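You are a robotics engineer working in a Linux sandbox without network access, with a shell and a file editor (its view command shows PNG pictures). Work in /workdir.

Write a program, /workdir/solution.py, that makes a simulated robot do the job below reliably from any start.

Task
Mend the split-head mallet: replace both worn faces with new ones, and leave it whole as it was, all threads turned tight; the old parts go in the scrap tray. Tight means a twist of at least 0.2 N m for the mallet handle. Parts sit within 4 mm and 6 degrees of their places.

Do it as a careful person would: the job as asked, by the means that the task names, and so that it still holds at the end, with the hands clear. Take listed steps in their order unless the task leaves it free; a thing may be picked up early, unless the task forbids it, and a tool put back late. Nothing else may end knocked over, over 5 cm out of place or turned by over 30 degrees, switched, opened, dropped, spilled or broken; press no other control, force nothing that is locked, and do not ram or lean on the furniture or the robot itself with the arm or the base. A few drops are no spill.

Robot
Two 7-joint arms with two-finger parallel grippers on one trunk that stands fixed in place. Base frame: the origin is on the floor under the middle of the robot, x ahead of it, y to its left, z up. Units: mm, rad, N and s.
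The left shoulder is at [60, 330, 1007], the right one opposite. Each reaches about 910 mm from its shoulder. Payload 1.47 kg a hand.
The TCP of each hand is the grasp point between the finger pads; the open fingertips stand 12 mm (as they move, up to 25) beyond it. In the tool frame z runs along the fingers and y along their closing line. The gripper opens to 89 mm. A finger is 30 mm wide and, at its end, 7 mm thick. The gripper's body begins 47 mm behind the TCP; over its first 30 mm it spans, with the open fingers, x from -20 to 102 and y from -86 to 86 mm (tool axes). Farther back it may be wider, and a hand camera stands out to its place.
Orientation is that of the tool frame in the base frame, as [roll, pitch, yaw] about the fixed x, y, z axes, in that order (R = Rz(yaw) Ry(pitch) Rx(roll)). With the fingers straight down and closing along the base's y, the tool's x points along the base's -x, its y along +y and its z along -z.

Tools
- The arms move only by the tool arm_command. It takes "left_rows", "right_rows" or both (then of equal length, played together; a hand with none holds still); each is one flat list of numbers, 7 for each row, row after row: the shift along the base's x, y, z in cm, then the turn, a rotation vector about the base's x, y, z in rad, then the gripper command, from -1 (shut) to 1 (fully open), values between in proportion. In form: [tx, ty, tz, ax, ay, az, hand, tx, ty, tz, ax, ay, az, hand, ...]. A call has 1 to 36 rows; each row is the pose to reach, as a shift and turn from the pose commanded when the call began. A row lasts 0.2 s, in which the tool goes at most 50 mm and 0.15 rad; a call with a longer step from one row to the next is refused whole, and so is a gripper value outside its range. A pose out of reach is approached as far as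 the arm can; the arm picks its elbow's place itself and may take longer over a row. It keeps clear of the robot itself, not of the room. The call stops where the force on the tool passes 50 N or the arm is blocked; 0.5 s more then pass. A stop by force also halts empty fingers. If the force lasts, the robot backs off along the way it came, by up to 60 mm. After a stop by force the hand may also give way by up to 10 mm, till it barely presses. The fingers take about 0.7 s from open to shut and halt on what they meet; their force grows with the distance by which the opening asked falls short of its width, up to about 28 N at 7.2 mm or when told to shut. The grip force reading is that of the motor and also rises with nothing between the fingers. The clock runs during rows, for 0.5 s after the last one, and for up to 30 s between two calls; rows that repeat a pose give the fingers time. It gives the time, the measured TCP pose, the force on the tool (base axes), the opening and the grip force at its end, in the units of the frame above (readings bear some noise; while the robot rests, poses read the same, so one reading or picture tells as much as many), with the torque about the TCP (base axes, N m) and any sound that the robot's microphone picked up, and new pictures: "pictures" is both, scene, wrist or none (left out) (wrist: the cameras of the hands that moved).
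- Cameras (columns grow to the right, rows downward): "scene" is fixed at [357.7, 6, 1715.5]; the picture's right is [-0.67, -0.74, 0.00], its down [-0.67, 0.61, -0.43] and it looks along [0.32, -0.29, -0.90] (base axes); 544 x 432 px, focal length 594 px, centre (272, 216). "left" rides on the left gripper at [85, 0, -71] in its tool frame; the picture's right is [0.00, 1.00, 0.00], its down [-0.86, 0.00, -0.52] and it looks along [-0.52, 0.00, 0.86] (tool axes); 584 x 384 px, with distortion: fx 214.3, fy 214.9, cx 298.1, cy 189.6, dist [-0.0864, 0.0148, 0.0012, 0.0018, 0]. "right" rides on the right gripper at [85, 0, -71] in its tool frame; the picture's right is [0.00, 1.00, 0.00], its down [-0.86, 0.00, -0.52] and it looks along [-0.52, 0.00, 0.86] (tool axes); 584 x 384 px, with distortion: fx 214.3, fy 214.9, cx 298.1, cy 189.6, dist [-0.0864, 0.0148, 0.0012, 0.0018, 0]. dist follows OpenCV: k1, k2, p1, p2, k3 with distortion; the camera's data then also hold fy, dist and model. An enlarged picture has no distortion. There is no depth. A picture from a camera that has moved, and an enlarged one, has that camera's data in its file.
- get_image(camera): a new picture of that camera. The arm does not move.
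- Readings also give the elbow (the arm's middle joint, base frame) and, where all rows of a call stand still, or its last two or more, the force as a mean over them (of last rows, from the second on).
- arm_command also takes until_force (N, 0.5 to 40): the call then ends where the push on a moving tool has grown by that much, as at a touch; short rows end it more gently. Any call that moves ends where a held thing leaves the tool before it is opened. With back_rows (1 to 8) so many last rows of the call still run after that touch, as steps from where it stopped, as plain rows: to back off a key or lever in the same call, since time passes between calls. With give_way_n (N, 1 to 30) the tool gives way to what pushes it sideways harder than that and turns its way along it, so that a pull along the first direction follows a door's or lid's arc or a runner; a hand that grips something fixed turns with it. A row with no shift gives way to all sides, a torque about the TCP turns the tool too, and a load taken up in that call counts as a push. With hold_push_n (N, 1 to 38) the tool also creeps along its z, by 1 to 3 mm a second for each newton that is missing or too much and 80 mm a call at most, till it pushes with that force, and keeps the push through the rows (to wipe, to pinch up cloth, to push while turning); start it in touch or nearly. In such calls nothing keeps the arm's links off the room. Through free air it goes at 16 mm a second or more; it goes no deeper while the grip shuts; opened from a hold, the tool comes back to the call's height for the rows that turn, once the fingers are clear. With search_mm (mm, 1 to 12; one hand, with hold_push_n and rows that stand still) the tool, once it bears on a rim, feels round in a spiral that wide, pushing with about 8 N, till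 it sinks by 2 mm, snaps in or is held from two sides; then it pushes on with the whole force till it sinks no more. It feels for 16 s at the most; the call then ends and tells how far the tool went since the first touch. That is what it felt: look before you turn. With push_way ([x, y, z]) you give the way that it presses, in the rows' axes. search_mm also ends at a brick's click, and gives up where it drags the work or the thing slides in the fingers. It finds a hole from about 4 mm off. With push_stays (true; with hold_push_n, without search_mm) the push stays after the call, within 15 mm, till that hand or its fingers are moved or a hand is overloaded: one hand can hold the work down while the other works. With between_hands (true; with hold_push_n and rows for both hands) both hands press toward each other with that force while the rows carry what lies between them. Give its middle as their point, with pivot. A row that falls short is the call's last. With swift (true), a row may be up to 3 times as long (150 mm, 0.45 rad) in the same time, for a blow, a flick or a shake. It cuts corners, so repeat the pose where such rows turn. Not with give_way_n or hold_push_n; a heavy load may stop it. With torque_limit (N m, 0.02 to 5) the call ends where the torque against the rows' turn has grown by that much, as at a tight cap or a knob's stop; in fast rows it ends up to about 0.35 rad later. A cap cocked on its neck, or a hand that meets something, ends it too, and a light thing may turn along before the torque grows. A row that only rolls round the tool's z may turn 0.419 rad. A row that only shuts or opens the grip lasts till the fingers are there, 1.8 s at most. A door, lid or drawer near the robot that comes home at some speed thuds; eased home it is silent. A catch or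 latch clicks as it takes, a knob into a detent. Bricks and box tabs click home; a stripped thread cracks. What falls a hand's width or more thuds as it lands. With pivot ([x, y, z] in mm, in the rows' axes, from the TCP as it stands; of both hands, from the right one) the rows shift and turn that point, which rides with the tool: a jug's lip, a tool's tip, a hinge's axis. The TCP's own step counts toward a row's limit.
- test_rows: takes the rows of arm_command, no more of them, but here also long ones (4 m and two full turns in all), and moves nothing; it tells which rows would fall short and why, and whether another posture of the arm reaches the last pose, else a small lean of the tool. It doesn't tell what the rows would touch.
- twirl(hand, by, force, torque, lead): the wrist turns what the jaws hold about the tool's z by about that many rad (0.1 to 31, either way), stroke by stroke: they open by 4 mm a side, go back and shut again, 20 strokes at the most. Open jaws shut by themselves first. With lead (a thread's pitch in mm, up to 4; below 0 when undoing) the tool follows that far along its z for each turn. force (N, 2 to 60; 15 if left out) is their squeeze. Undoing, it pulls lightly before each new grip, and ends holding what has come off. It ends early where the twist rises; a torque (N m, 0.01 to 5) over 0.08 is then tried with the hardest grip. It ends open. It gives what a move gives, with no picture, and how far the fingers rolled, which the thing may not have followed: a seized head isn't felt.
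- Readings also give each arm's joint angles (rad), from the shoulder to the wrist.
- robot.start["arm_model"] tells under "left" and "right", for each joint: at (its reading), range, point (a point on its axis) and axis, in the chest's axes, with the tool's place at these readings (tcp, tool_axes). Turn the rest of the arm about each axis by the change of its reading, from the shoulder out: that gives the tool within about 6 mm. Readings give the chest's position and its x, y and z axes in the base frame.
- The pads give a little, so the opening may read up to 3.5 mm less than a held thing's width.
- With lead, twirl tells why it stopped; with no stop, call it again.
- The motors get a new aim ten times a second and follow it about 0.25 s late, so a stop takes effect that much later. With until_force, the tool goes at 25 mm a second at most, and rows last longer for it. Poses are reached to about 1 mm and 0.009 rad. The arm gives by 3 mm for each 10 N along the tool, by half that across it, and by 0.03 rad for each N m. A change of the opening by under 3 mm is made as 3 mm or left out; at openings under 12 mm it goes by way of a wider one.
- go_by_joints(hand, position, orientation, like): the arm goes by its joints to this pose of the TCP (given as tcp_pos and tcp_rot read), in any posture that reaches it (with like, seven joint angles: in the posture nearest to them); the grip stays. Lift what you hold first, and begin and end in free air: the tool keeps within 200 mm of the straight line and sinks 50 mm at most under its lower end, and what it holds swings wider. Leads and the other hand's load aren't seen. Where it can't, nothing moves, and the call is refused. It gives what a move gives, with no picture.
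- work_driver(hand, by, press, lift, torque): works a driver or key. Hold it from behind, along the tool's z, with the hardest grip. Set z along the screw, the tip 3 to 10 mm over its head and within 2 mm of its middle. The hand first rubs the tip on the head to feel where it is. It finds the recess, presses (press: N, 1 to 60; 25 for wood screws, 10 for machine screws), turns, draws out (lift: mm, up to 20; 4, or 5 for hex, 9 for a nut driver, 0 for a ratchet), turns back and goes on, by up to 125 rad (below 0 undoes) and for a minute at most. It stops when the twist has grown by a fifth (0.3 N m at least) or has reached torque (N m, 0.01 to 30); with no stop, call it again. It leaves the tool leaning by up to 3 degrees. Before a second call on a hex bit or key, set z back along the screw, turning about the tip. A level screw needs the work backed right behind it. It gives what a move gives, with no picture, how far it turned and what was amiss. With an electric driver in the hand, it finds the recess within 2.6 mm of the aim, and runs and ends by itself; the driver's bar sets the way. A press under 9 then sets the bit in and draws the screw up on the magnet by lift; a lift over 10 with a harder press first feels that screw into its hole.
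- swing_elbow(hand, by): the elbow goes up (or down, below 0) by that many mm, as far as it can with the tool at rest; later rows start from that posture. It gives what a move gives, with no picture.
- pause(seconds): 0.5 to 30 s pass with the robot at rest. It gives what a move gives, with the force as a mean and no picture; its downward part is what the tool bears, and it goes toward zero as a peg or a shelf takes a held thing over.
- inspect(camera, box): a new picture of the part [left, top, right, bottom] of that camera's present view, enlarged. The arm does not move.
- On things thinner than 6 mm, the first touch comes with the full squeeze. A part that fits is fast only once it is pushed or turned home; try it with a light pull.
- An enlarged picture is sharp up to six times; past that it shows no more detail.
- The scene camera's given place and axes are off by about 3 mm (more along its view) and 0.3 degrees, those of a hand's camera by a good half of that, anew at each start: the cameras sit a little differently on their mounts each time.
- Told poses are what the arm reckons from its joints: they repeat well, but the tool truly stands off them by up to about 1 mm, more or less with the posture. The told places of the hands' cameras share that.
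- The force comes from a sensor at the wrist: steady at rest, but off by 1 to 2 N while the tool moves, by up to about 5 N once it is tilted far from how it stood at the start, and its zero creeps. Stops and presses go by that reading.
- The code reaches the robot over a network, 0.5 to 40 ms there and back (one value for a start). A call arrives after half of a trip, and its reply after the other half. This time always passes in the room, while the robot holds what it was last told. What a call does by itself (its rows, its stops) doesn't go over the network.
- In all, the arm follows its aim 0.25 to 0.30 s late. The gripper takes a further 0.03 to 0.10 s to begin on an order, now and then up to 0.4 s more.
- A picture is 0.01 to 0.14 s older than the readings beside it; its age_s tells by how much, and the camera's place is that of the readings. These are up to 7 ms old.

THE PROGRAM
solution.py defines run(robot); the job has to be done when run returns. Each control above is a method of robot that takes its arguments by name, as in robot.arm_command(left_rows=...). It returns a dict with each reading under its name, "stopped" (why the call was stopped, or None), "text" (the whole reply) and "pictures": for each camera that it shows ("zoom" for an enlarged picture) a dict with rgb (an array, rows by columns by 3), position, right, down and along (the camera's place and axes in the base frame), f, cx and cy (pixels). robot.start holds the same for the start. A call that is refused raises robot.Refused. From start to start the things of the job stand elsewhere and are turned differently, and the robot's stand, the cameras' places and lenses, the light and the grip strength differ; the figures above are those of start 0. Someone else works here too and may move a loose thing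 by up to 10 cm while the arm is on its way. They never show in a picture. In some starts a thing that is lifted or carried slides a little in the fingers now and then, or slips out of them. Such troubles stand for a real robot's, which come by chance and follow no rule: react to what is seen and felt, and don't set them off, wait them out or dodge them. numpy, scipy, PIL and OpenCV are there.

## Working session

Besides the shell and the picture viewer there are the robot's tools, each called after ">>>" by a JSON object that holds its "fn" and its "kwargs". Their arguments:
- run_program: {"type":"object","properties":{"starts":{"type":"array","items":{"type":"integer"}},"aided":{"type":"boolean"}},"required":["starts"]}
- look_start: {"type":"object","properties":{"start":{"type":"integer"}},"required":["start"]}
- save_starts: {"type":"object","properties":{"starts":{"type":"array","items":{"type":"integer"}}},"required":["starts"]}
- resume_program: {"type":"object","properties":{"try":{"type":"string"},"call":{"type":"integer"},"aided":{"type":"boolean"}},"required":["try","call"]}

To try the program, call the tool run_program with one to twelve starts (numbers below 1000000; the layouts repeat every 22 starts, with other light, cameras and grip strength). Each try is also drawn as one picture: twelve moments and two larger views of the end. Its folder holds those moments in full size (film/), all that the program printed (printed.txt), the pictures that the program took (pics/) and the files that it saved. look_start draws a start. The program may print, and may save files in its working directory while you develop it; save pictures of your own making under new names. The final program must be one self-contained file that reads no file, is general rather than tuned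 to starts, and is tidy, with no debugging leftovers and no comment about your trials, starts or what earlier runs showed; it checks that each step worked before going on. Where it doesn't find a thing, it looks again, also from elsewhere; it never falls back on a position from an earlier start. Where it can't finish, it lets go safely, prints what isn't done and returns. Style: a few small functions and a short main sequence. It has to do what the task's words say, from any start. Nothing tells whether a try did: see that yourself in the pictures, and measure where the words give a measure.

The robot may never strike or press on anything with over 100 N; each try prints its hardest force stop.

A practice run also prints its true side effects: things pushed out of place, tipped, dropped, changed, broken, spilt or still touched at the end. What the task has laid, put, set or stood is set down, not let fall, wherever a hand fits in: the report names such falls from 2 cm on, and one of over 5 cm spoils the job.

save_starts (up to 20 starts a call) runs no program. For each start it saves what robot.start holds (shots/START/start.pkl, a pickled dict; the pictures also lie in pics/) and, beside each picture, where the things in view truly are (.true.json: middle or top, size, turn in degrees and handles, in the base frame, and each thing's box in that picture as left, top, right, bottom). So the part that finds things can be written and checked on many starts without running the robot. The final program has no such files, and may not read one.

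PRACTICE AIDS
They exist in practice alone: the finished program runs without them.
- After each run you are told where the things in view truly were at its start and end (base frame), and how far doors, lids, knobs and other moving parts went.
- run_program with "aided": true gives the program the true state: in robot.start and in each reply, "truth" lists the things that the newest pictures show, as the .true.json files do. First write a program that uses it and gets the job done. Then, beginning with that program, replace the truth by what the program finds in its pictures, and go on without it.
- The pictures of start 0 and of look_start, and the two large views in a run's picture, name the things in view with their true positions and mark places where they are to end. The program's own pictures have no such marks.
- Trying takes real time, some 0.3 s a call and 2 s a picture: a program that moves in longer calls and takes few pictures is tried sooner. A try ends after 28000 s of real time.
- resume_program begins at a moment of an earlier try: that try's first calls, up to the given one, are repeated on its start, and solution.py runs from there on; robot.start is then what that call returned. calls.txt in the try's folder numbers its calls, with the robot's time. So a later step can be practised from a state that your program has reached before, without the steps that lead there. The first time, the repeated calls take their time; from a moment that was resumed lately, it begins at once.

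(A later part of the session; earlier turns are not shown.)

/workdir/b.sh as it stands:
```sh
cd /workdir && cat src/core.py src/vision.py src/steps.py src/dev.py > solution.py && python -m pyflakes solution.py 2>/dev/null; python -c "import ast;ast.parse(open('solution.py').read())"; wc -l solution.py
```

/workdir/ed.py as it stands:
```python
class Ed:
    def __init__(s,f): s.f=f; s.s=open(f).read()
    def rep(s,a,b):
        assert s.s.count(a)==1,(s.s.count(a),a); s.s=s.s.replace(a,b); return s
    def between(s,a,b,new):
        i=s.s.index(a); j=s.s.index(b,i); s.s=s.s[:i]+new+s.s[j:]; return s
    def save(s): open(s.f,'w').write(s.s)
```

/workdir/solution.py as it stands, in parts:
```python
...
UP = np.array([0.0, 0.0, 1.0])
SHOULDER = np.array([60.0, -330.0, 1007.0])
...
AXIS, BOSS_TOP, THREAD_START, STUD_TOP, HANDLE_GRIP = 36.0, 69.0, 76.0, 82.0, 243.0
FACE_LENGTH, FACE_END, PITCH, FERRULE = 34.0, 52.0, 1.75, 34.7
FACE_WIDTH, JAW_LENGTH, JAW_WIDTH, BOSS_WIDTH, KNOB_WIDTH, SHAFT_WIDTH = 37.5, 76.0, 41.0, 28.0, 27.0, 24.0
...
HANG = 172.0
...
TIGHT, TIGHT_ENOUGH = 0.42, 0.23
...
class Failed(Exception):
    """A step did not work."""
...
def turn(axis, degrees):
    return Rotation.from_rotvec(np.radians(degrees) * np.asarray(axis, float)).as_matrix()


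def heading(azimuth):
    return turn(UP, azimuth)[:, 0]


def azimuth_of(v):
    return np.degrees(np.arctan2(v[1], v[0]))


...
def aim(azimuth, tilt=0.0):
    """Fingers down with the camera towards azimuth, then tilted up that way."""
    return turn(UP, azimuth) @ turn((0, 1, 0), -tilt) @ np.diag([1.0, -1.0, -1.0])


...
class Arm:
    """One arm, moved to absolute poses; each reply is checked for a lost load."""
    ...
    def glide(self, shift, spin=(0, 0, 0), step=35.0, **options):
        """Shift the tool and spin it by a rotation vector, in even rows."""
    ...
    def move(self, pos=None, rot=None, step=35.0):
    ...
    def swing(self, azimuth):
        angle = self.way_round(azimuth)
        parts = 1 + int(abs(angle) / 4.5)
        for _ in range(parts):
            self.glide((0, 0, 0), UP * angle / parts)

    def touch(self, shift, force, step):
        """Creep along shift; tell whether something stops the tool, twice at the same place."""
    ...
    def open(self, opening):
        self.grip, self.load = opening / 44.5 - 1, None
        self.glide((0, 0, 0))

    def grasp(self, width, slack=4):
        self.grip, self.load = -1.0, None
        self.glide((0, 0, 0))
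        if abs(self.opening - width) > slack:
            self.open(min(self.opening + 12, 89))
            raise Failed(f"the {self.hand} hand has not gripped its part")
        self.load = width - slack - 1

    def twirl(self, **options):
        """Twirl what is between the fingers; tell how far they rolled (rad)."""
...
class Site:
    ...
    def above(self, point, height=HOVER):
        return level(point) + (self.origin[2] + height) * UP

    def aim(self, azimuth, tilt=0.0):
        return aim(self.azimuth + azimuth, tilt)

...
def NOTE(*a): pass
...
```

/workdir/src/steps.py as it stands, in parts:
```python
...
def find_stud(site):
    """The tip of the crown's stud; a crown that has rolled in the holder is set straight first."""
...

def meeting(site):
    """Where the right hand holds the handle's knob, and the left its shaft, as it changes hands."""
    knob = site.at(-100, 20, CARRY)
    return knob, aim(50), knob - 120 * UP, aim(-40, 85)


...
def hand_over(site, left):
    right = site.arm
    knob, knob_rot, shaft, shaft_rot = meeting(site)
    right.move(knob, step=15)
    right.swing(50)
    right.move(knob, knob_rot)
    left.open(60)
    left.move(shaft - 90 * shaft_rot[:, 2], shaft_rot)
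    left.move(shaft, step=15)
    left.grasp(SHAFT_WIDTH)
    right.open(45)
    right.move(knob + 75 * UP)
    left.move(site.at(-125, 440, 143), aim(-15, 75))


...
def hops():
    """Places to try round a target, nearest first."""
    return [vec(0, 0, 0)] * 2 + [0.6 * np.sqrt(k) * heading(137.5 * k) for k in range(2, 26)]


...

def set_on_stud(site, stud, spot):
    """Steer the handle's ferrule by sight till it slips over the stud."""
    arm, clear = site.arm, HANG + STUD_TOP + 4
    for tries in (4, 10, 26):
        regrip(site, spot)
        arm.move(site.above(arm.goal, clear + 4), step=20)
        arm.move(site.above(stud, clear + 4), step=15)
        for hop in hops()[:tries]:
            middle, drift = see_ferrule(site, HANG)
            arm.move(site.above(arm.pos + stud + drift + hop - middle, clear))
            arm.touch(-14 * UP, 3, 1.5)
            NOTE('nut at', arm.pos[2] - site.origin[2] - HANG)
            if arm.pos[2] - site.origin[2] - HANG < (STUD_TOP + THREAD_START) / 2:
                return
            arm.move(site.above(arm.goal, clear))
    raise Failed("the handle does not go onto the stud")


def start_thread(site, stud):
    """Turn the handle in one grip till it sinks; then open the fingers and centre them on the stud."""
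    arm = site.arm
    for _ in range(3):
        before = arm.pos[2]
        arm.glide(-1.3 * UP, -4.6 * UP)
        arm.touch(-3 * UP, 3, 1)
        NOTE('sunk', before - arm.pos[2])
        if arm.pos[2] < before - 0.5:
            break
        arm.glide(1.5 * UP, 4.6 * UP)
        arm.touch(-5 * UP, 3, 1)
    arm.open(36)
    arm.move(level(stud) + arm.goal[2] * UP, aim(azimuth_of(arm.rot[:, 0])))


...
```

```bash
cd /workdir && cp src/steps.py src/steps_047.bak && python - <<'EOF'
from ed import Ed
e = Ed('src/steps.py')
e.rep('''def meeting(site):
''', '''def loft(site, point):
    """Carry the handle's end well above the stud's height; a slight lean lets the arm reach that high."""
    rot = turn(np.cross(heading(azimuth_of(point - SHOULDER)), UP), 3) @ aim(azimuth_of(site.arm.rot[:, 0]))
    site.arm.move(site.above(point, STUD_TOP + 36) - HANG * rot[:, 2], rot, step=15)


def meeting(site):
''')
e.rep('''    right.move(knob, step=15)
    right.swing(50)
''', '''    loft(site, site.origin)
    right.move(knob, step=15)
    right.swing(50)
''')
e.between('def set_on_stud(', 'def start_thread(', '''def steer(site, stud, length, tries):
    """Steer the ferrule by sight and feel it down; tell whether it has slipped over the stud."""
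    arm, clear = site.arm, length + STUD_TOP + 4
    arm.move(site.above(stud, clear), aim(azimuth_of(arm.rot[:, 0])))
    for hop in hops()[:tries]:
        middle, drift = see_ferrule(site, length)
        arm.move(site.above(arm.pos + stud + drift + hop - middle, clear))
        arm.touch(-14 * UP, 3, 1.5)
        NOTE('nut at', arm.pos[2] - site.origin[2] - length)
        if arm.pos[2] - site.origin[2] - length < (STUD_TOP + THREAD_START) / 2:
            return True
        arm.move(site.above(arm.goal, clear))
    return False


def set_on_stud(site, stud, spot):
    """Put the handle over the stud; its rim first feels the stud's tip, to tell whether it has slid."""
    arm = site.arm
    for tries in (4, 4, 10, 10, 26):
        regrip(site, spot)
        loft(site, spot)
        loft(site, stud + 7 * arm.rot[:, 1])
        arm.touch(-44 * UP, 3, 2)
        length = arm.pos[2] - site.origin[2] - STUD_TOP
        NOTE('hangs', length)
        if abs(length - HANG) < 5 and steer(site, stud, length, tries):
            return
        loft(site, stud)
        loft(site, spot)
    raise Failed("the handle does not go onto the stud")


''')
e.save()
EOF
cat > src/x13.py <<'EOF'

import random
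def tr():
    T = SPY.r.get_image(camera='scene')['truth'] + SPY.r.get_image(camera='right')['truth']
    t = next((t for t in T if 'handle' in t['name']), None)
    return f"{[round(v) for v in t['centre']]} tilt {t['tilt']}" if t else '?'
def renew_head(site): return find_stud(site)[0]
PLAN = dict(high=[random.choice([0, 1]) * random.uniform(6, 26), random.choice([0, 0, 1]) * random.uniform(6, 16)], hop=random.choice([0, 1, 2]), first=random.choice([0, 13, 16]))
def slide(arm, d):
    """the handle rests on something: take it d mm higher"""
    load = arm.load; arm.open(31); arm.move(arm.goal + d * UP); arm.grasp(KNOB_WIDTH)
def regrip(site, spot, _r=regrip):
    _r(site, spot); d = PLAN['high'].pop(0) if PLAN['high'] else 0
    if d: slide(site.arm, d)
    print(f"regrip+{d:.0f}", end=' ')
def see_ferrule(site, length, _s=see_ferrule):
    names = [f.name for f in _tb.extract_stack()]
    if 'steer' in names and PLAN['hop'] == 1:
        PLAN['hop'] = 0; site.arm.open(30); site.arm.grasp(KNOB_WIDTH); print('slid before look', end=' ')
    return _s(site, length)
def _touch(self, shift, force, step, _t=Arm.touch):
    names = [f.name for f in _tb.extract_stack()]
    if 'steer' in names and PLAN['hop'] == 2:
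        PLAN['hop'] = 0; self.open(30); self.grasp(KNOB_WIDTH); print('slid before touch', end=' ')
    return _t(self, shift, force, step)
Arm.touch = _touch
def hand_over(site, left, _h=hand_over):
    if PLAN['first']:
        a = site.arm; up = a.goal; a.touch(-20 * UP, 3, 2); a.open(31); a.move(a.goal + PLAN['first'] * UP); a.grasp(KNOB_WIDTH); a.move(up, step=4); print('first', PLAN['first'], end=' ')
    _h(site, left)
def tighten_handle(site):
    print('rolled', site.arm.twirl(by=8, lead=PITCH, torque=TIGHT), site.arm.stopped[:20], tr())
EOF
sh b.sh; cat src/x13.py >> solution.py
```

```text
1105 solution.py
```

>>> {"fn": "run_program", "kwargs": {"starts": [230,221,228,226,225,218,220,217], "aided": true}}

```text
start 230: the program ran to its end; ended at 420 s after 205 calls; force stops 0; side effects: none; picture: runs/050_start230/film.png
truly, at the start (base frame, mm): new face middle [714.0, -282.0, 757.0], turned 149.0 degrees; new face middle [831.0, -386.0, 757.0], turned -103.0 degrees; mallet jaw middle [705.0, -130.0, 793.0], turned -90.0 degrees; mallet handle middle [705.0, -130.0, 917.0], turned -90.0 degrees; worn face middle [705.0, -95.0, 776.0], turned -177.0 degrees; worn face middle [705.0, -165.0, 776.0], turned -165.0 degrees; scrap top [670.0, 94.0, 744.0], turned -92.0 degrees
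truly, at the end (base frame, mm): new face middle [714.0, -282.0, 757.0], turned 149.0 degrees; new face middle [831.0, -386.0, 757.0], turned -103.0 degrees; mallet jaw middle [715.0, -129.0, 793.0], turned -91.0 degrees; mallet handle middle [776.0, -136.0, 907.0], turned 107.0 degrees; worn face middle [707.0, -93.0, 780.0], turned 173.0 degrees; worn face middle [706.0, -163.0, 776.0], turned 173.0 degrees; scrap top [670.0, 94.0, 744.0], turned -92.0 degrees; mallet crown middle [712.0, -128.0, 788.0], turned -91.0 degrees; mallet leaflet middle [840.0, -120.0, 890.0], turned -88.0 degrees; nail set middle [684.0, 216.0, 756.0], turned -90.0 degrees; scrap tray middle [670.0, 94.0, 753.0], turned -92.0 degrees; green curved claw hammer middle [690.0, 314.0, 751.0], turned -90.0 degrees; yellow tack hammer middle [678.0, 448.0, 748.0], turned -90.0 degrees; hammer peg middle [622.0, 561.0, 782.0], turned -90.0 degrees; hammer peg middle [664.0, 561.0, 782.0], turned -90.0 degrees; hammer peg middle [706.0, 561.0, 782.0], turned -90.0 degrees
first 16 regrip+18 regrip+0 slid before look regrip+0 rolled 0.524 the grip shut on not [738, -136, 921] tilt 13
Stopped, as the right hand has not gripped its part. Not done: setting the mallet upright and moving the hand clear.

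start 221: the program ran to its end; ended at 402 s after 165 calls; force stops 0; side effects: none; picture: runs/050_start221/film.png
truly, at the start (base frame, mm): new face middle [643.0, -323.0, 757.0], turned -84.0 degrees; new face middle [745.0, -448.0, 757.0], turned -139.0 degrees; mallet jaw middle [705.0, -180.0, 793.0], turned -90.0 degrees; mallet handle middle [705.0, -180.0, 917.0], turned -90.0 degrees; worn face middle [705.0, -145.0, 776.0], turned -177.0 degrees; worn face middle [705.0, -215.0, 776.0], turned -165.0 degrees; scrap top [657.0, 3.0, 744.0], turned -55.0 degrees; scrap tray middle [657.0, 3.0, 753.0], turned -55.0 degrees; nail set middle [684.0, 166.0, 756.0], turned -90.0 degrees
truly, at the end (base frame, mm): new face middle [643.0, -323.0, 757.0], turned -84.0 degrees; new face middle [745.0, -448.0, 757.0], turned -139.0 degrees; mallet jaw middle [705.0, -180.0, 793.0], turned -90.0 degrees; mallet handle middle [704.0, -180.0, 920.0], turned -1.0 degrees; worn face middle [704.0, -144.0, 776.0], turned 3.0 degrees; worn face middle [704.0, -215.0, 776.0], turned 1.0 degrees; scrap top [657.0, 3.0, 744.0], turned -55.0 degrees; mallet crown middle [704.0, -180.0, 787.0], turned -90.0 degrees; mallet leaflet middle [846.0, -180.0, 890.0], turned -90.0 degrees; nail set middle [684.0, 166.0, 756.0], turned -90.0 degrees; scrap tray middle [657.0, 3.0, 753.0], turned -55.0 degrees; green curved claw hammer middle [690.0, 264.0, 751.0], turned -90.0 degrees; hammer peg middle [622.0, 511.0, 782.0], turned -90.0 degrees; yellow tack hammer middle [678.0, 398.0, 748.0], turned -90.0 degrees; hammer peg middle [664.0, 511.0, 782.0], turned -90.0 degrees; hammer peg middle [706.0, 511.0, 782.0], turned -90.0 degrees
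first 13 regrip+0 slid before look regrip+11 regrip+0 rolled 7.994  [704, -180, 920] tilt 0

start 228: the program ran to its end; ended at 542 s after 335 calls; force stops 0; side effects: none; picture: runs/050_start228/film.png
truly, at the start (base frame, mm): new face middle [819.0, -444.0, 757.0], turned 74.0 degrees; new face middle [635.0, -255.0, 757.0], turned 111.0 degrees; mallet jaw middle [705.0, -130.0, 793.0], turned -90.0 degrees; mallet handle middle [705.0, -130.0, 917.0], turned -90.0 degrees; worn face middle [705.0, -95.0, 776.0], turned -177.0 degrees; worn face middle [705.0, -165.0, 776.0], turned -165.0 degrees; scrap top [635.0, 68.0, 744.0], turned -110.0 degrees; scrap tray middle [635.0, 68.0, 753.0], turned -110.0 degrees
truly, at the end (base frame, mm): new face middle [819.0, -444.0, 757.0], turned 74.0 degrees; new face middle [635.0, -255.0, 757.0], turned 111.0 degrees; mallet jaw middle [713.0, -130.0, 796.0], turned -90.0 degrees; mallet handle middle [756.0, -137.0, 916.0], turned 127.0 degrees; worn face middle [707.0, -94.0, 780.0], turned 171.0 degrees; worn face middle [707.0, -167.0, 776.0], turned 166.0 degrees; scrap top [635.0, 68.0, 744.0], turned -110.0 degrees; mallet crown middle [711.0, -130.0, 789.0], turned -90.0 degrees; nail set middle [684.0, 216.0, 756.0], turned -90.0 degrees; mallet leaflet middle [845.0, -160.0, 890.0], turned -90.0 degrees; scrap tray middle [635.0, 68.0, 753.0], turned -110.0 degrees; green curved claw hammer middle [690.0, 314.0, 751.0], turned -90.0 degrees; yellow tack hammer middle [678.0, 448.0, 748.0], turned -90.0 degrees; hammer peg middle [622.0, 561.0, 782.0], turned -90.0 degrees; hammer peg middle [664.0, 561.0, 782.0], turned -90.0 degrees; hammer peg middle [706.0, 561.0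, 782.0], turned -90.0 degrees
regrip+16 regrip+6 regrip+0 slid before look regrip+0 regrip+0 rolled 0.524 the grip shut on not [736, -137, 922] tilt 12
Stopped, as the right hand has not gripped its part. Not done: setting the mallet upright and moving the hand clear.

start 226: the program ran to its end; ended at 341 s after 114 calls; force stops 0; side effects: none; picture: runs/050_start226/film.png
truly, at the start (base frame, mm): new face middle [840.0, -441.0, 757.0], turned 21.0 degrees; new face middle [595.0, -314.0, 757.0], turned 12.0 degrees; mallet jaw middle [705.0, -130.0, 793.0], turned -90.0 degrees; mallet handle middle [705.0, -130.0, 917.0], turned -90.0 degrees; worn face middle [705.0, -95.0, 776.0], turned -177.0 degrees; worn face middle [705.0, -165.0, 776.0], turned -165.0 degrees; scrap top [620.0, 31.0, 744.0], turned 76.0 degrees; scrap tray middle [620.0, 31.0, 753.0], turned 76.0 degrees
truly, at the end (base frame, mm): new face middle [840.0, -441.0, 757.0], turned 21.0 degrees; new face middle [595.0, -314.0, 757.0], turned 12.0 degrees; mallet jaw middle [705.0, -130.0, 793.0], turned -90.0 degrees; mallet handle middle [704.0, -130.0, 920.0], turned 58.0 degrees; worn face middle [704.0, -94.0, 776.0], turned -178.0 degrees; worn face middle [704.0, -165.0, 776.0], turned -118.0 degrees; scrap top [620.0, 31.0, 744.0], turned 76.0 degrees; mallet crown middle [704.0, -130.0, 787.0], turned -90.0 degrees; mallet leaflet middle [824.0, -63.0, 890.0], turned -88.0 degrees; nail set middle [684.0, 216.0, 756.0], turned -90.0 degrees; scrap tray middle [620.0, 31.0, 753.0], turned 76.0 degrees; green curved claw hammer middle [690.0, 314.0, 751.0], turned -90.0 degrees; yellow tack hammer middle [678.0, 448.0, 748.0], turned -90.0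 degrees; hammer peg middle [622.0, 561.0, 782.0], turned -90.0 degrees; hammer peg middle [664.0, 561.0, 782.0], turned -90.0 degrees; hammer peg middle [706.0, 561.0, 782.0], turned -90.0 degrees
regrip+20 regrip+0 rolled 7.994  [704, -130, 920] tilt 0

start 225: the program ran to its end; ended at 358 s after 134 calls; force stops 0; side effects: none; picture: runs/050_start225/film.png
truly, at the start (base frame, mm): new face middle [700.0, -354.0, 757.0], turned 141.0 degrees; new face middle [663.0, -238.0, 757.0], turned 57.0 degrees; mallet jaw middle [705.0, -130.0, 793.0], turned -90.0 degrees; mallet handle middle [705.0, -130.0, 917.0], turned -90.0 degrees; worn face middle [705.0, -95.0, 776.0], turned -177.0 degrees; worn face middle [705.0, -165.0, 776.0], turned -165.0 degrees; scrap top [646.0, 59.0, 744.0], turned -50.0 degrees
truly, at the end (base frame, mm): new face middle [700.0, -354.0, 757.0], turned 141.0 degrees; new face middle [663.0, -238.0, 757.0], turned 57.0 degrees; mallet jaw middle [705.0, -130.0, 793.0], turned -92.0 degrees; mallet handle middle [705.0, -130.0, 920.0], turned 58.0 degrees; worn face middle [706.0, -94.0, 776.0], turned 171.0 degrees; worn face middle [704.0, -166.0, 776.0], turned 177.0 degrees; scrap top [646.0, 59.0, 744.0], turned -50.0 degrees; mallet crown middle [705.0, -130.0, 787.0], turned -92.0 degrees; nail set middle [684.0, 216.0, 756.0], turned -90.0 degrees; mallet leaflet middle [842.0, -201.0, 890.0], turned -89.0 degrees; scrap tray middle [646.0, 59.0, 753.0], turned -50.0 degrees; green curved claw hammer middle [690.0, 314.0, 751.0], turned -90.0 degrees; yellow tack hammer middle [678.0, 448.0, 748.0], turned -90.0 degrees; hammer peg middle [622.0, 561.0, 782.0], turned -90.0 degrees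; hammer peg middle [664.0, 561.0, 782.0], turned -90.0 degrees; hammer peg middle [706.0, 561.0, 782.0], turned -90.0 degrees
regrip+18 regrip+8 regrip+0 rolled 7.994  [705, -130, 920] tilt 0

start 218: the program ran to its end; ended at 375 s after 164 calls; force stops 0; side effects: none; picture: runs/050_start218/film.png
truly, at the start (base frame, mm): new face middle [642.0, -210.0, 757.0], turned 51.0 degrees; new face middle [732.0, -286.0, 757.0], turned 45.0 degrees; mallet jaw middle [705.0, -130.0, 793.0], turned -90.0 degrees; mallet handle middle [705.0, -130.0, 917.0], turned -90.0 degrees; worn face middle [705.0, -95.0, 776.0], turned -177.0 degrees; worn face middle [705.0, -165.0, 776.0], turned -165.0 degrees; scrap top [700.0, 57.0, 744.0], turned -88.0 degrees
truly, at the end (base frame, mm): new face middle [642.0, -210.0, 757.0], turned 51.0 degrees; new face middle [732.0, -286.0, 757.0], turned 45.0 degrees; mallet jaw middle [714.0, -129.0, 793.0], turned -91.0 degrees; mallet handle middle [771.0, -136.0, 909.0], turned 74.0 degrees; worn face middle [707.0, -92.0, 780.0], turned 173.0 degrees; worn face middle [706.0, -163.0, 776.0], turned 173.0 degrees; scrap top [700.0, 57.0, 744.0], turned -88.0 degrees; mallet crown middle [712.0, -129.0, 788.0], turned -90.0 degrees; nail set middle [684.0, 216.0, 756.0], turned -90.0 degrees; mallet leaflet middle [838.0, -45.0, 890.0], turned -92.0 degrees; green curved claw hammer middle [690.0, 314.0, 751.0], turned -90.0 degrees; scrap tray middle [700.0, 57.0, 753.0], turned -88.0 degrees; yellow tack hammer middle [678.0, 448.0, 748.0], turned -90.0 degrees; hammer peg middle [622.0, 561.0, 782.0], turned -90.0 degrees; hammer peg middle [664.0, 561.0, 782.0], turned -90.0 degrees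; hammer peg middle [706.0, 561.0, 782.0], turned -90.0 degrees
first 16 regrip+0 slid before look regrip+16 regrip+0 rolled 0.524 the grip shut on not [736, -136, 922] tilt 12
Stopped, as the right hand has not gripped its part. Not done: setting the mallet upright and moving the hand clear.

start 220: the program ran to its end; ended at 265 s after 85 calls; force stops 0; side effects: none; picture: runs/050_start220/film.png
truly, at the start (base frame, mm): new face middle [646.0, -349.0, 757.0], turned 94.0 degrees; new face middle [729.0, -348.0, 757.0], turned -165.0 degrees; mallet jaw middle [705.0, -230.0, 793.0], turned -90.0 degrees; mallet handle middle [705.0, -230.0, 917.0], turned -90.0 degrees; worn face middle [705.0, -195.0, 776.0], turned -177.0 degrees; worn face middle [705.0, -265.0, 776.0], turned -165.0 degrees; scrap top [671.0, -41.0, 744.0], turned -63.0 degrees; scrap tray middle [671.0, -41.0, 753.0], turned -63.0 degrees; nail set middle [684.0, 116.0, 756.0], turned -90.0 degrees
truly, at the end (base frame, mm): new face middle [646.0, -349.0, 757.0], turned 94.0 degrees; new face middle [729.0, -348.0, 757.0], turned -165.0 degrees; mallet jaw middle [704.0, -230.0, 793.0], turned -89.0 degrees; mallet handle middle [778.0, -371.0, 754.0], turned 95.0 degrees; worn face middle [704.0, -195.0, 776.0], turned 0.0 degrees; worn face middle [705.0, -266.0, 776.0], turned 0.0 degrees; scrap top [671.0, -41.0, 744.0], turned -63.0 degrees; mallet crown middle [705.0, -230.0, 787.0], turned -89.0 degrees; mallet leaflet middle [840.0, -193.0, 890.0], turned -89.0 degrees; hammer peg middle [622.0, 461.0, 782.0], turned -90.0 degrees; nail set middle [684.0, 116.0, 756.0], turned -90.0 degrees; hammer peg middle [664.0, 461.0, 782.0],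 turned -90.0 degrees; scrap tray middle [671.0, -41.0, 753.0], turned -63.0 degrees; green curved claw hammer middle [690.0, 214.0, 751.0], turned -90.0 degrees; yellow tack hammer middle [678.0, 348.0, 748.0], turned -90.0 degrees; hammer peg middle [622.0, 509.0, 782.0], turned -90.0 degrees
first 13 regrip+0 Stopped, as the right hand has not gripped its part. Not done: screwing the handle on tight.

start 217: the program ran to its end; ended at 191 s after 41 calls; force stops 0; side effects: none; picture: runs/050_start217/film.png
truly, at the start (base frame, mm): new face middle [717.0, -343.0, 757.0], turned -141.0 degrees; new face middle [622.0, -268.0, 757.0], turned 177.0 degrees; mallet jaw middle [705.0, -180.0, 793.0], turned -90.0 degrees; mallet handle middle [705.0, -180.0, 917.0], turned -90.0 degrees; worn face middle [705.0, -145.0, 776.0], turned -177.0 degrees; worn face middle [705.0, -215.0, 776.0], turned -165.0 degrees; scrap top [648.0, -8.0, 744.0], turned -125.0 degrees; scrap tray middle [648.0, -8.0, 753.0], turned -125.0 degrees
truly, at the end (base frame, mm): new face middle [717.0, -343.0, 757.0], turned -141.0 degrees; new face middle [622.0, -268.0, 757.0], turned 177.0 degrees; mallet jaw middle [706.0, -180.0, 793.0], turned -89.0 degrees; mallet handle middle [768.0, -69.0, 754.0], turned 179.0 degrees; worn face middle [704.0, -145.0, 776.0], turned 0.0 degrees; worn face middle [706.0, -216.0, 776.0], turned -179.0 degrees; scrap top [648.0, -8.0, 744.0], turned -125.0 degrees; mallet crown middle [705.0, -180.0, 787.0], turned -89.0 degrees; mallet leaflet middle [826.0, -140.0, 890.0], turned -91.0 degrees; nail set middle [684.0, 166.0, 756.0], turned -90.0 degrees; scrap tray middle [648.0, -8.0, 753.0], turned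 -125.0 degrees; green curved claw hammer middle [690.0, 264.0, 751.0], turned -90.0 degrees; hammer peg middle [622.0, 511.0, 782.0], turned -90.0 degrees; yellow tack hammer middle [678.0, 398.0, 748.0], turned -90.0 degrees; hammer peg middle [664.0, 511.0, 782.0], turned -90.0 degrees; hammer peg middle [706.0, 511.0, 782.0], turned -90.0 degrees
Stopped, as the right hand has not gripped its part. Not done: taking the handle off; renewing the faces and closing the head; screwing the handle on tight.
```

```bash
cd /workdir/runs && f() { cut -c1-190 | sed 's/run>//; s/set_on_stud>//; s/ q \[.*\]//; s/ose now lies.*/STOP/' | grep -v "inspect\|get_image\|>rest"; }; echo 218; n=$(grep -n "# hangs" 050_start218/log.txt | head -1 | cut -d: -f1); sed -n "$((n-7)),\$p" 050_start218/log.txt | f | awk 'NR<=24 || NR>=42' | head -100
```

```text
218
72 240s r regrip>regrip>open [632.6, -128.9, 929.8] az151 F [0.1, -0.1, 0.0] o 36.3 
73 241s r regrip>regrip>move [630.8, -127.3, 912.3] az151 F [0.3, -0.1, 0.1] o 36.3 
74 242s r regrip>regrip>grasp [630.8, -127.3, 912.3] az151 F [0.3, -0.1, 0.2] o 26.1 
75 244s r loft>move [623.2, -131.9, 1029.9] az151 F [-0.1, -0.1, -1.5] o 26.1 
76 246s r loft>move [698.9, -125.6, 1030.8] az151 F [0.1, -0.2, -1.1] o 26.1 
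77 251s r _touch>touch [698.8, -125.8, 994.6] az151 F [0.3, -0.2, 0.5] o 26.1 STOP
78 252s r _touch>touch [698.8, -125.7, 994.6] az151 F [0.2, -0.2, 0.6] o 26.1 STOP
# hangs 172.03
79 253s r steer>move [705.2, -129.0, 997.5] az151 F [-0.1, -0.5, -1.5] o 26.1 
80 254s r steer>see_ferrule>open [705.1, -128.9, 999.1] az151 F [0.0, 0.0, -0.1] o 30.0 
81 255s r steer>see_ferrule>grasp [705.2, -129.2, 998.8] az151 F [0.0, -1.0, -0.2] o 26.7 
# ferrule 172.03 [-3.61  1.99  0.  ] 0.9
84 257s r steer>move [707.0, -130.0, 999.0] az151 F [-0.8, 1.3, 0.1] o 26.7 
85 258s r steer>_touch>touch [708.1, -130.8, 998.9] az151 F [-0.2, 1.1, 0.1] o 26.7 STOP
86 259s r steer>_touch>touch [708.1, -130.7, 998.7] az151 F [0.1, 1.4, 0.3] o 26.7 STOP
# nut at 86.18
87 260s r steer>move [708.2, -131.2, 998.8] az151 F [-0.4, 1.6, 0.8] o 26.7 
# ferrule 172.03 [-5.63  3.16  0.  ] 0.9
90 262s r steer>move [708.2, -132.0, 998.9] az151 F [-1.1, 2.3, 2.4] o 26.7 
91 263s r steer>_touch>touch [708.8, -132.0, 999.0] az151 F [-0.2, 1.0, 0.6] o 26.7 STOP
92 264s r steer>_touch>touch [708.4, -131.6, 999.0] az151 F [-0.3, 1.2, 0.5] o 26.7 STOP
# nut at 86.5
93 265s r steer>move [708.2, -131.1, 998.7] az151 F [-0.3, 1.4, 2.6] o 26.7 
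# ferrule 172.03 [-5.32  2.59 -0.  ] 0.9
112 283s r regrip>regrip>stand_handle>move [632.9, -128.8, 945.0] az151 F [0.1, 0.0, -1.4] o 26.7 
113 286s r regrip>regrip>stand_handle>_touch>touch [632.5, -128.5, 922.6] az151 F [-0.4, -0.2, 0.3] o 26.7 STOP
114 287s r regrip>regrip>stand_handle>_touch>touch [632.6, -128.5, 922.6] az151 F [-0.2, -0.1, 0.1] o 26.7 STOP
# ferrule 182.05 [-2.28  2.01  0.  ] 0.86
117 289s r regrip>regrip>open [632.7, -128.4, 922.6] az151 F [0.0, 0.0, 0.1] o 36.0 
118 290s r regrip>regrip>move [630.5, -126.8, 912.3] az151 F [0.1, 0.0, 0.3] o 36.0 
119 291s r regrip>regrip>grasp [630.5, -126.9, 912.3] az151 F [-0.1, -0.1, 0.3] o 26.1 
120 292s r regrip>slide>open [630.6, -126.9, 912.3] az151 F [0.1, 0.0, 0.2] o 30.7 
121 293s r regrip>slide>move [630.5, -127.1, 926.9] az151 F [0.1, -0.2, -0.3] o 30.7 
122 294s r regrip>slide>grasp [630.1, -126.5, 927.8] az151 F [0.1, -0.2, 0.1] o 27.1 
123 296s r loft>move [624.0, -132.4, 1029.6] az151 F [-0.1, 0.0, -1.2] o 27.1 
124 298s r loft>move [700.0, -126.2, 1030.7] az151 F [0.2, 0.0, -1.1] o 27.1 
125 301s r _touch>touch [699.8, -125.6, 1011.9] az151 F [0.2, 0.0, 0.1] o 27.1 STOP
126 302s r _touch>touch [699.7, -125.5, 1011.8] az151 F [0.3, -0.1, 0.4] o 27.1 STOP
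# hangs 189.25
127 303s r loft>move [695.4, -132.2, 1029.2] az151 F [0.0, 0.1, -1.6] o 27.1 
128 304s r loft>move [623.2, -133.0, 1030.4] az151 F [-0.1, 0.0, -1.2] o 27.1 
129 305s r regrip>regrip>stand_handle>move [624.2, -132.5, 1005.8] az151 F [0.1, 0.0, -1.4] o 27.1 
130 306s r regrip>regrip>stand_handle>swing [623.9, -132.5, 1004.9] az152 F [0.2, 0.0, -1.2] o 27.1 
131 307s r regrip>regrip>stand_handle>move [632.3, -129.4, 1006.7] az152 F [0.3, 0.2, -0.9] o 27.1 
132 308s r regrip>regrip>stand_handle>move [632.2, -129.7, 945.1] az152 F [0.2, -0.2, -1.5] o 27.1 
133 310s r regrip>regrip>stand_handle>_touch>touch [632.4, -129.3, 927.7] az152 F [0.0, 0.0, 0.0] o 27.1 STOP
134 312s r regrip>regrip>stand_handle>_touch>touch [632.3, -129.3, 927.7] az152 F [0.1, 0.0, -0.2] o 27.1 STOP
# ferrule 187.15 [-0.64  0.8  -0.  ] 0.86
137 314s r regrip>regrip>open [632.4, -129.2, 927.7] az152 F [0.3, 0.1, 0.0] o 36.3 
138 315s r regrip>regrip>move [631.7, -128.4, 912.4] az152 F [0.3, 0.0, 0.1] o 36.3 
139 316s r regrip>regrip>grasp [631.6, -128.5, 912.3] az152 F [0.3, 0.0, 0.1] o 26.1 
140 318s r loft>move [624.0, -132.0, 1029.9] az151 F [0.4, -0.1, -1.4] o 26.1 
141 320s r loft>move [699.5, -125.9, 1030.7] az151 F [0.1, -0.1, -1.2] o 26.1 
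142 324s r _touch>touch [699.8, -125.8, 997.0] az151 F [0.2, -0.1, 0.3] o 26.1 STOP
143 326s r _touch>touch [699.7, -125.7, 997.0] az151 F [0.1, -0.1, 0.6] o 26.1 STOP
# hangs 174.45
144 326s r steer>move [704.7, -129.8, 1001.0] az151 F [0.2, 0.0, -0.8] o 26.1 
# ferrule 174.45 [ 1.02 -0.84  0.  ] 0.89
147 328s r steer>move [703.8, -128.8, 1001.2] az152 F [0.3, 0.1, -1.3] o 26.1 
148 331s r steer>_touch>touch [703.6, -128.8, 992.1] az152 F [0.0, -0.5, -1.8] o 26.1 STOP
149 332s r steer>_touch>touch [703.6, -129.1, 992.1] az152 F [0.0, -0.7, 0.2] o 26.1 STOP
# nut at 77.04
150 340s r start_thread [703.4, -128.9, 991.2] az-112 F [0.0, -1.0, -0.2] o 26.1 
151 341s r start_thread>_touch>touch [703.4, -128.9, 991.2] az-112 F [0.0, -1.0, 0.3] o 26.1 STOP
152 342s r start_thread>_touch>touch [703.6, -129.1, 991.2] az-112 F [-0.1, -0.9, 0.6] o 26.1 STOP
# sunk 0.9
153 343s r start_thread>open [703.6, -128.8, 990.8] az-112 F [0.4, -0.1, -0.2] o 36.0 
154 344s r start_thread>move [704.2, -128.0, 990.8] az-112 F [0.2, -0.3, 0.0] o 36.0 
155 362s r tighten_handle>twirl [704.3, -129.0, 988.1] az38 F [0.1, -0.2, 0.1] o 0.0 the grip shut on nothing
156 366s r set_upright>swing [703.8, -128.3, 988.6] az-90 F [0.0, 0.8, 0.0] o 0.0 
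157 367s r set_upright>grasp [704.3, -128.6, 988.5] az-90 F [0.1, 0.7, 0.1] o 0.0 
158 368s r set_upright>grasp>open [704.3, -128.8, 988.4] az-90 F [0.2, -0.2, 0.1] o 11.9 
# FAILED the right hand has not gripped its part
159 369s r let_go>withdraw>open [704.3, -128.8, 988.4] az-90 F [0.2, -0.1, 0.1] o 88.8 
160 370s r let_go>withdraw>move [704.3, -128.8, 988.4] az-90 F [0.1, -0.1, 0.1] o 88.8 
161 373s r let_go>withdraw>swing [704.1, -128.5, 989.0] az0 F [0.1, -0.1, 0.1] o 88.8 
162 375s r let_go>withdraw>move [574.4, -128.8, 1021.0] az-0 F [0.0, -0.2, 0.2] o 88.8 
```

```bash
cd /workdir/runs && f() { cut -c1-190 | sed 's/run>//; s/set_on_stud>//; s/ q \[.*\]//; s/ose now lies.*/STOP/' | grep -v "inspect\|get_image\|>rest"; }; echo 217; grep -B9 "# FAILED" 050_start217/log.txt | f; echo 220;  grep -B12 "# FAILED" 050_start220/log.txt | f; for s in 221 225 226 228 230; do echo $s $(grep "# hangs\|# nut at\|# sunk" 050_start$s/log.txt | sed 's/# //; s/nut at/n/' | tr '\n' ' '); done
```

```text
217
30 174s r unscrew_handle [705.5, -179.7, 1006.8] az85 F [-0.6, -0.5, -1.5] o 26.5 
# off? -0.0 [-0.7 -0.5 -1.1]
32 178s r hand_over>_touch>touch [706.0, -179.7, 993.6] az85 F [-0.3, -0.2, 0.0] o 26.5 STOP
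33 179s r hand_over>_touch>touch [706.0, -179.6, 993.6] az85 F [-0.1, -0.1, 0.3] o 26.5 STOP
34 181s r hand_over>open [706.0, -179.7, 993.6] az85 F [-0.2, -0.3, 0.1] o 31.3 
35 182s r hand_over>move [705.9, -179.9, 1006.6] az85 F [-0.5, -0.4, 0.2] o 31.3 
36 183s r hand_over>grasp [706.0, -179.9, 1006.6] az85 F [-0.4, -0.5, 0.1] o 0.0 
37 184s r hand_over>grasp>open [706.0, -179.9, 1006.6] az85 F [-0.6, -0.4, 0.0] o 12.0 
# FAILED the right hand has not gripped its part
220
71 241s r regrip>regrip>open [634.8, -228.0, 924.4] az142 F [-0.1, 0.0, 0.1] o 36.4 
72 242s r regrip>regrip>move [634.9, -228.2, 911.6] az142 F [-0.9, -0.3, -0.2] o 36.4 
73 243s r regrip>regrip>grasp [634.8, -228.3, 911.2] az142 F [-0.9, -0.4, -0.1] o 26.4 
74 245s r loft>move [624.2, -230.1, 1028.9] az142 F [-0.9, 0.1, -1.9] o 26.4 
75 247s r loft>move [700.5, -224.6, 1029.4] az142 F [-0.8, 0.0, -1.8] o 26.4 
76 252s r _touch>touch [700.8, -224.8, 993.7] az142 F [-0.9, 0.2, 0.2] o 26.4 STOP
77 253s r _touch>touch [700.7, -224.7, 993.7] az142 F [-0.6, 0.0, 0.2] o 26.4 STOP
# hangs 172.11
78 253s r steer>move [706.0, -229.0, 997.3] az142 F [-0.8, 0.2, -1.2] o 26.4 
79 254s r steer>see_ferrule>open [705.6, -229.5, 997.7] az142 F [0.0, 0.1, -0.1] o 30.4 
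80 256s r steer>see_ferrule>grasp [705.6, -229.6, 997.9] az142 F [-0.3, 0.0, 0.1] o 0.0 
81 256s r steer>see_ferrule>grasp>open [705.6, -229.7, 997.9] az142 F [-0.2, 0.1, -0.1] o 12.0 
# FAILED the right hand has not gripped its part
221 hangs 171.86 n 80.54 n 85.75 n 85.78 n 85.7 hangs 182.86 hangs 171.96 n 76.09 sunk 1.1
225 hangs 190.4 hangs 179.4 hangs 171.1 n 76.53 sunk 1.4
226 hangs 191.79 hangs 172.09 n 76.07 sunk 1.4
228 hangs 187.49 hangs 177.89 hangs 172.09 n 85.74 n 85.91 n 86.12 n 86.07 n 86.13 n 86.2 n 85.87 n 86.09 n 86.11 n 85.92 hangs 173.61 n 81.61 n 81.4 n 81.7 n 81.89 n 81.5 n 81.7 n 81.59 n 81.39 n 81.79 n 81.57 hangs 173.99 n 81.39 n 81.4 n 81.72 n 81.63 n 81.62 n 81.92 n 81.61 n 77.11 sunk 1.3
230 hangs 189.78 hangs 171.98 n 85.74 n 85.59 n 86.18 n 86.03 hangs 173.91 n 81.33 n 81.61 n 81.46 n 81.56 n 81.55 n 81.33 n 81.61 n 76.81 sunk 1.7
```

```bash
cd /workdir && python - <<'EOF'
from ed import Ed
e = Ed('src/steps.py')
e.between('def steer(', 'def start_thread(', '''def steer(site, stud, tries):
    """Rest the handle's rim on the stud's tip, then steer by sight; tell whether it has slipped over the stud."""
    arm = site.arm
    beside = stud + 7 * arm.rot[:, 1]
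    loft(site, beside)
    arm.touch(-44 * UP, 3, 2)
    on_tip = arm.pos[2] - site.origin[2]
    NOTE('hangs', on_tip - STUD_TOP)
    if abs(on_tip - STUD_TOP - HANG) > 5:
        return False
    arm.move(site.above(beside, on_tip + 4), aim(azimuth_of(arm.rot[:, 0])))
    for hop in hops()[:tries]:
        middle, drift = see_ferrule(site, on_tip - STUD_TOP)
        arm.move(site.above(arm.pos + stud + drift + hop - middle, on_tip + 4))
        arm.touch(-14 * UP, 3, 1.5)
        sunk = on_tip + site.origin[2] - arm.pos[2]
        NOTE('nut at', sunk)
        if abs(sunk) > 2.5:
            return sunk > 0
        arm.move(site.above(arm.goal, on_tip + 4))
    return False


def set_on_stud(site, stud, spot):
    """Put the handle over the stud; if it misses or has slid in the fingers, it is gripped anew."""
    for tries in (4, 4, 10, 10, 26):
        regrip(site, spot)
        loft(site, spot)
        if steer(site, stud, tries):
            return
        loft(site, site.arm.pos + HANG * site.arm.rot[:, 2])
        loft(site, spot)
    raise Failed("the handle does not go onto the stud")


''')
e.save()
EOF
cat > src/x13.py <<'EOF'

import random
def tr():
    T = SPY.r.get_image(camera='scene')['truth'] + SPY.r.get_image(camera='right')['truth']
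    t = next((t for t in T if 'handle' in t['name']), None)
    return f"{[round(v) for v in t['centre']]} tilt {t['tilt']}" if t else '?'
def renew_head(site): return find_stud(site)[0]
PLAN = dict(high=[random.choice([0, 0, 1]) * random.uniform(3, 26)], hop=random.choice([1, 2]))
def let_slide(arm, d):
    """as a slide would: the handle sinks by up to d in the fingers, till it rests on something"""
    up = arm.goal; load = arm.load
    _touch0(arm, -d * UP, 1.5, 1)
    sunk = up[2] - arm.pos[2]
    arm.open(28.5 if False else arm.opening + 3.2); arm.glide(up - arm.goal); arm.grasp(KNOB_WIDTH); print(f"slid {sunk:.0f}", end=' ')
def regrip(site, spot, _r=regrip):
    _r(site, spot); d = PLAN['high'].pop(0) if PLAN['high'] else 0
    if d: site.arm.open(31); site.arm.move(site.arm.goal + d * UP); site.arm.grasp(KNOB_WIDTH)
    print(f"regrip+{d:.0f}", end=' ')
def see_ferrule(site, length, _s=see_ferrule):
    names = [f.name for f in _tb.extract_stack()]
    if 'steer' in names and PLAN['hop'] == 1:
        PLAN['hop'] = 0; print('before look', end=' '); let_slide(site.arm, 12)
    return _s(site, length)
_touch0 = Arm.touch
def _touch(self, shift, force, step):
    names = [f.name for f in _tb.extract_stack()]
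    if 'steer' in names and PLAN['hop'] == 2 and shift[2] > -20:
        PLAN['hop'] = 0; print('before touch', end=' '); let_slide(self, 12)
    return _touch0(self, shift, force, step)
Arm.touch = _touch
def tighten_handle(site):
    print('rolled', site.arm.twirl(by=8, lead=PITCH, torque=TIGHT), site.arm.stopped[:20], tr())
EOF
sh b.sh; cat src/x13.py >> solution.py
```

```text
1108 solution.py
```

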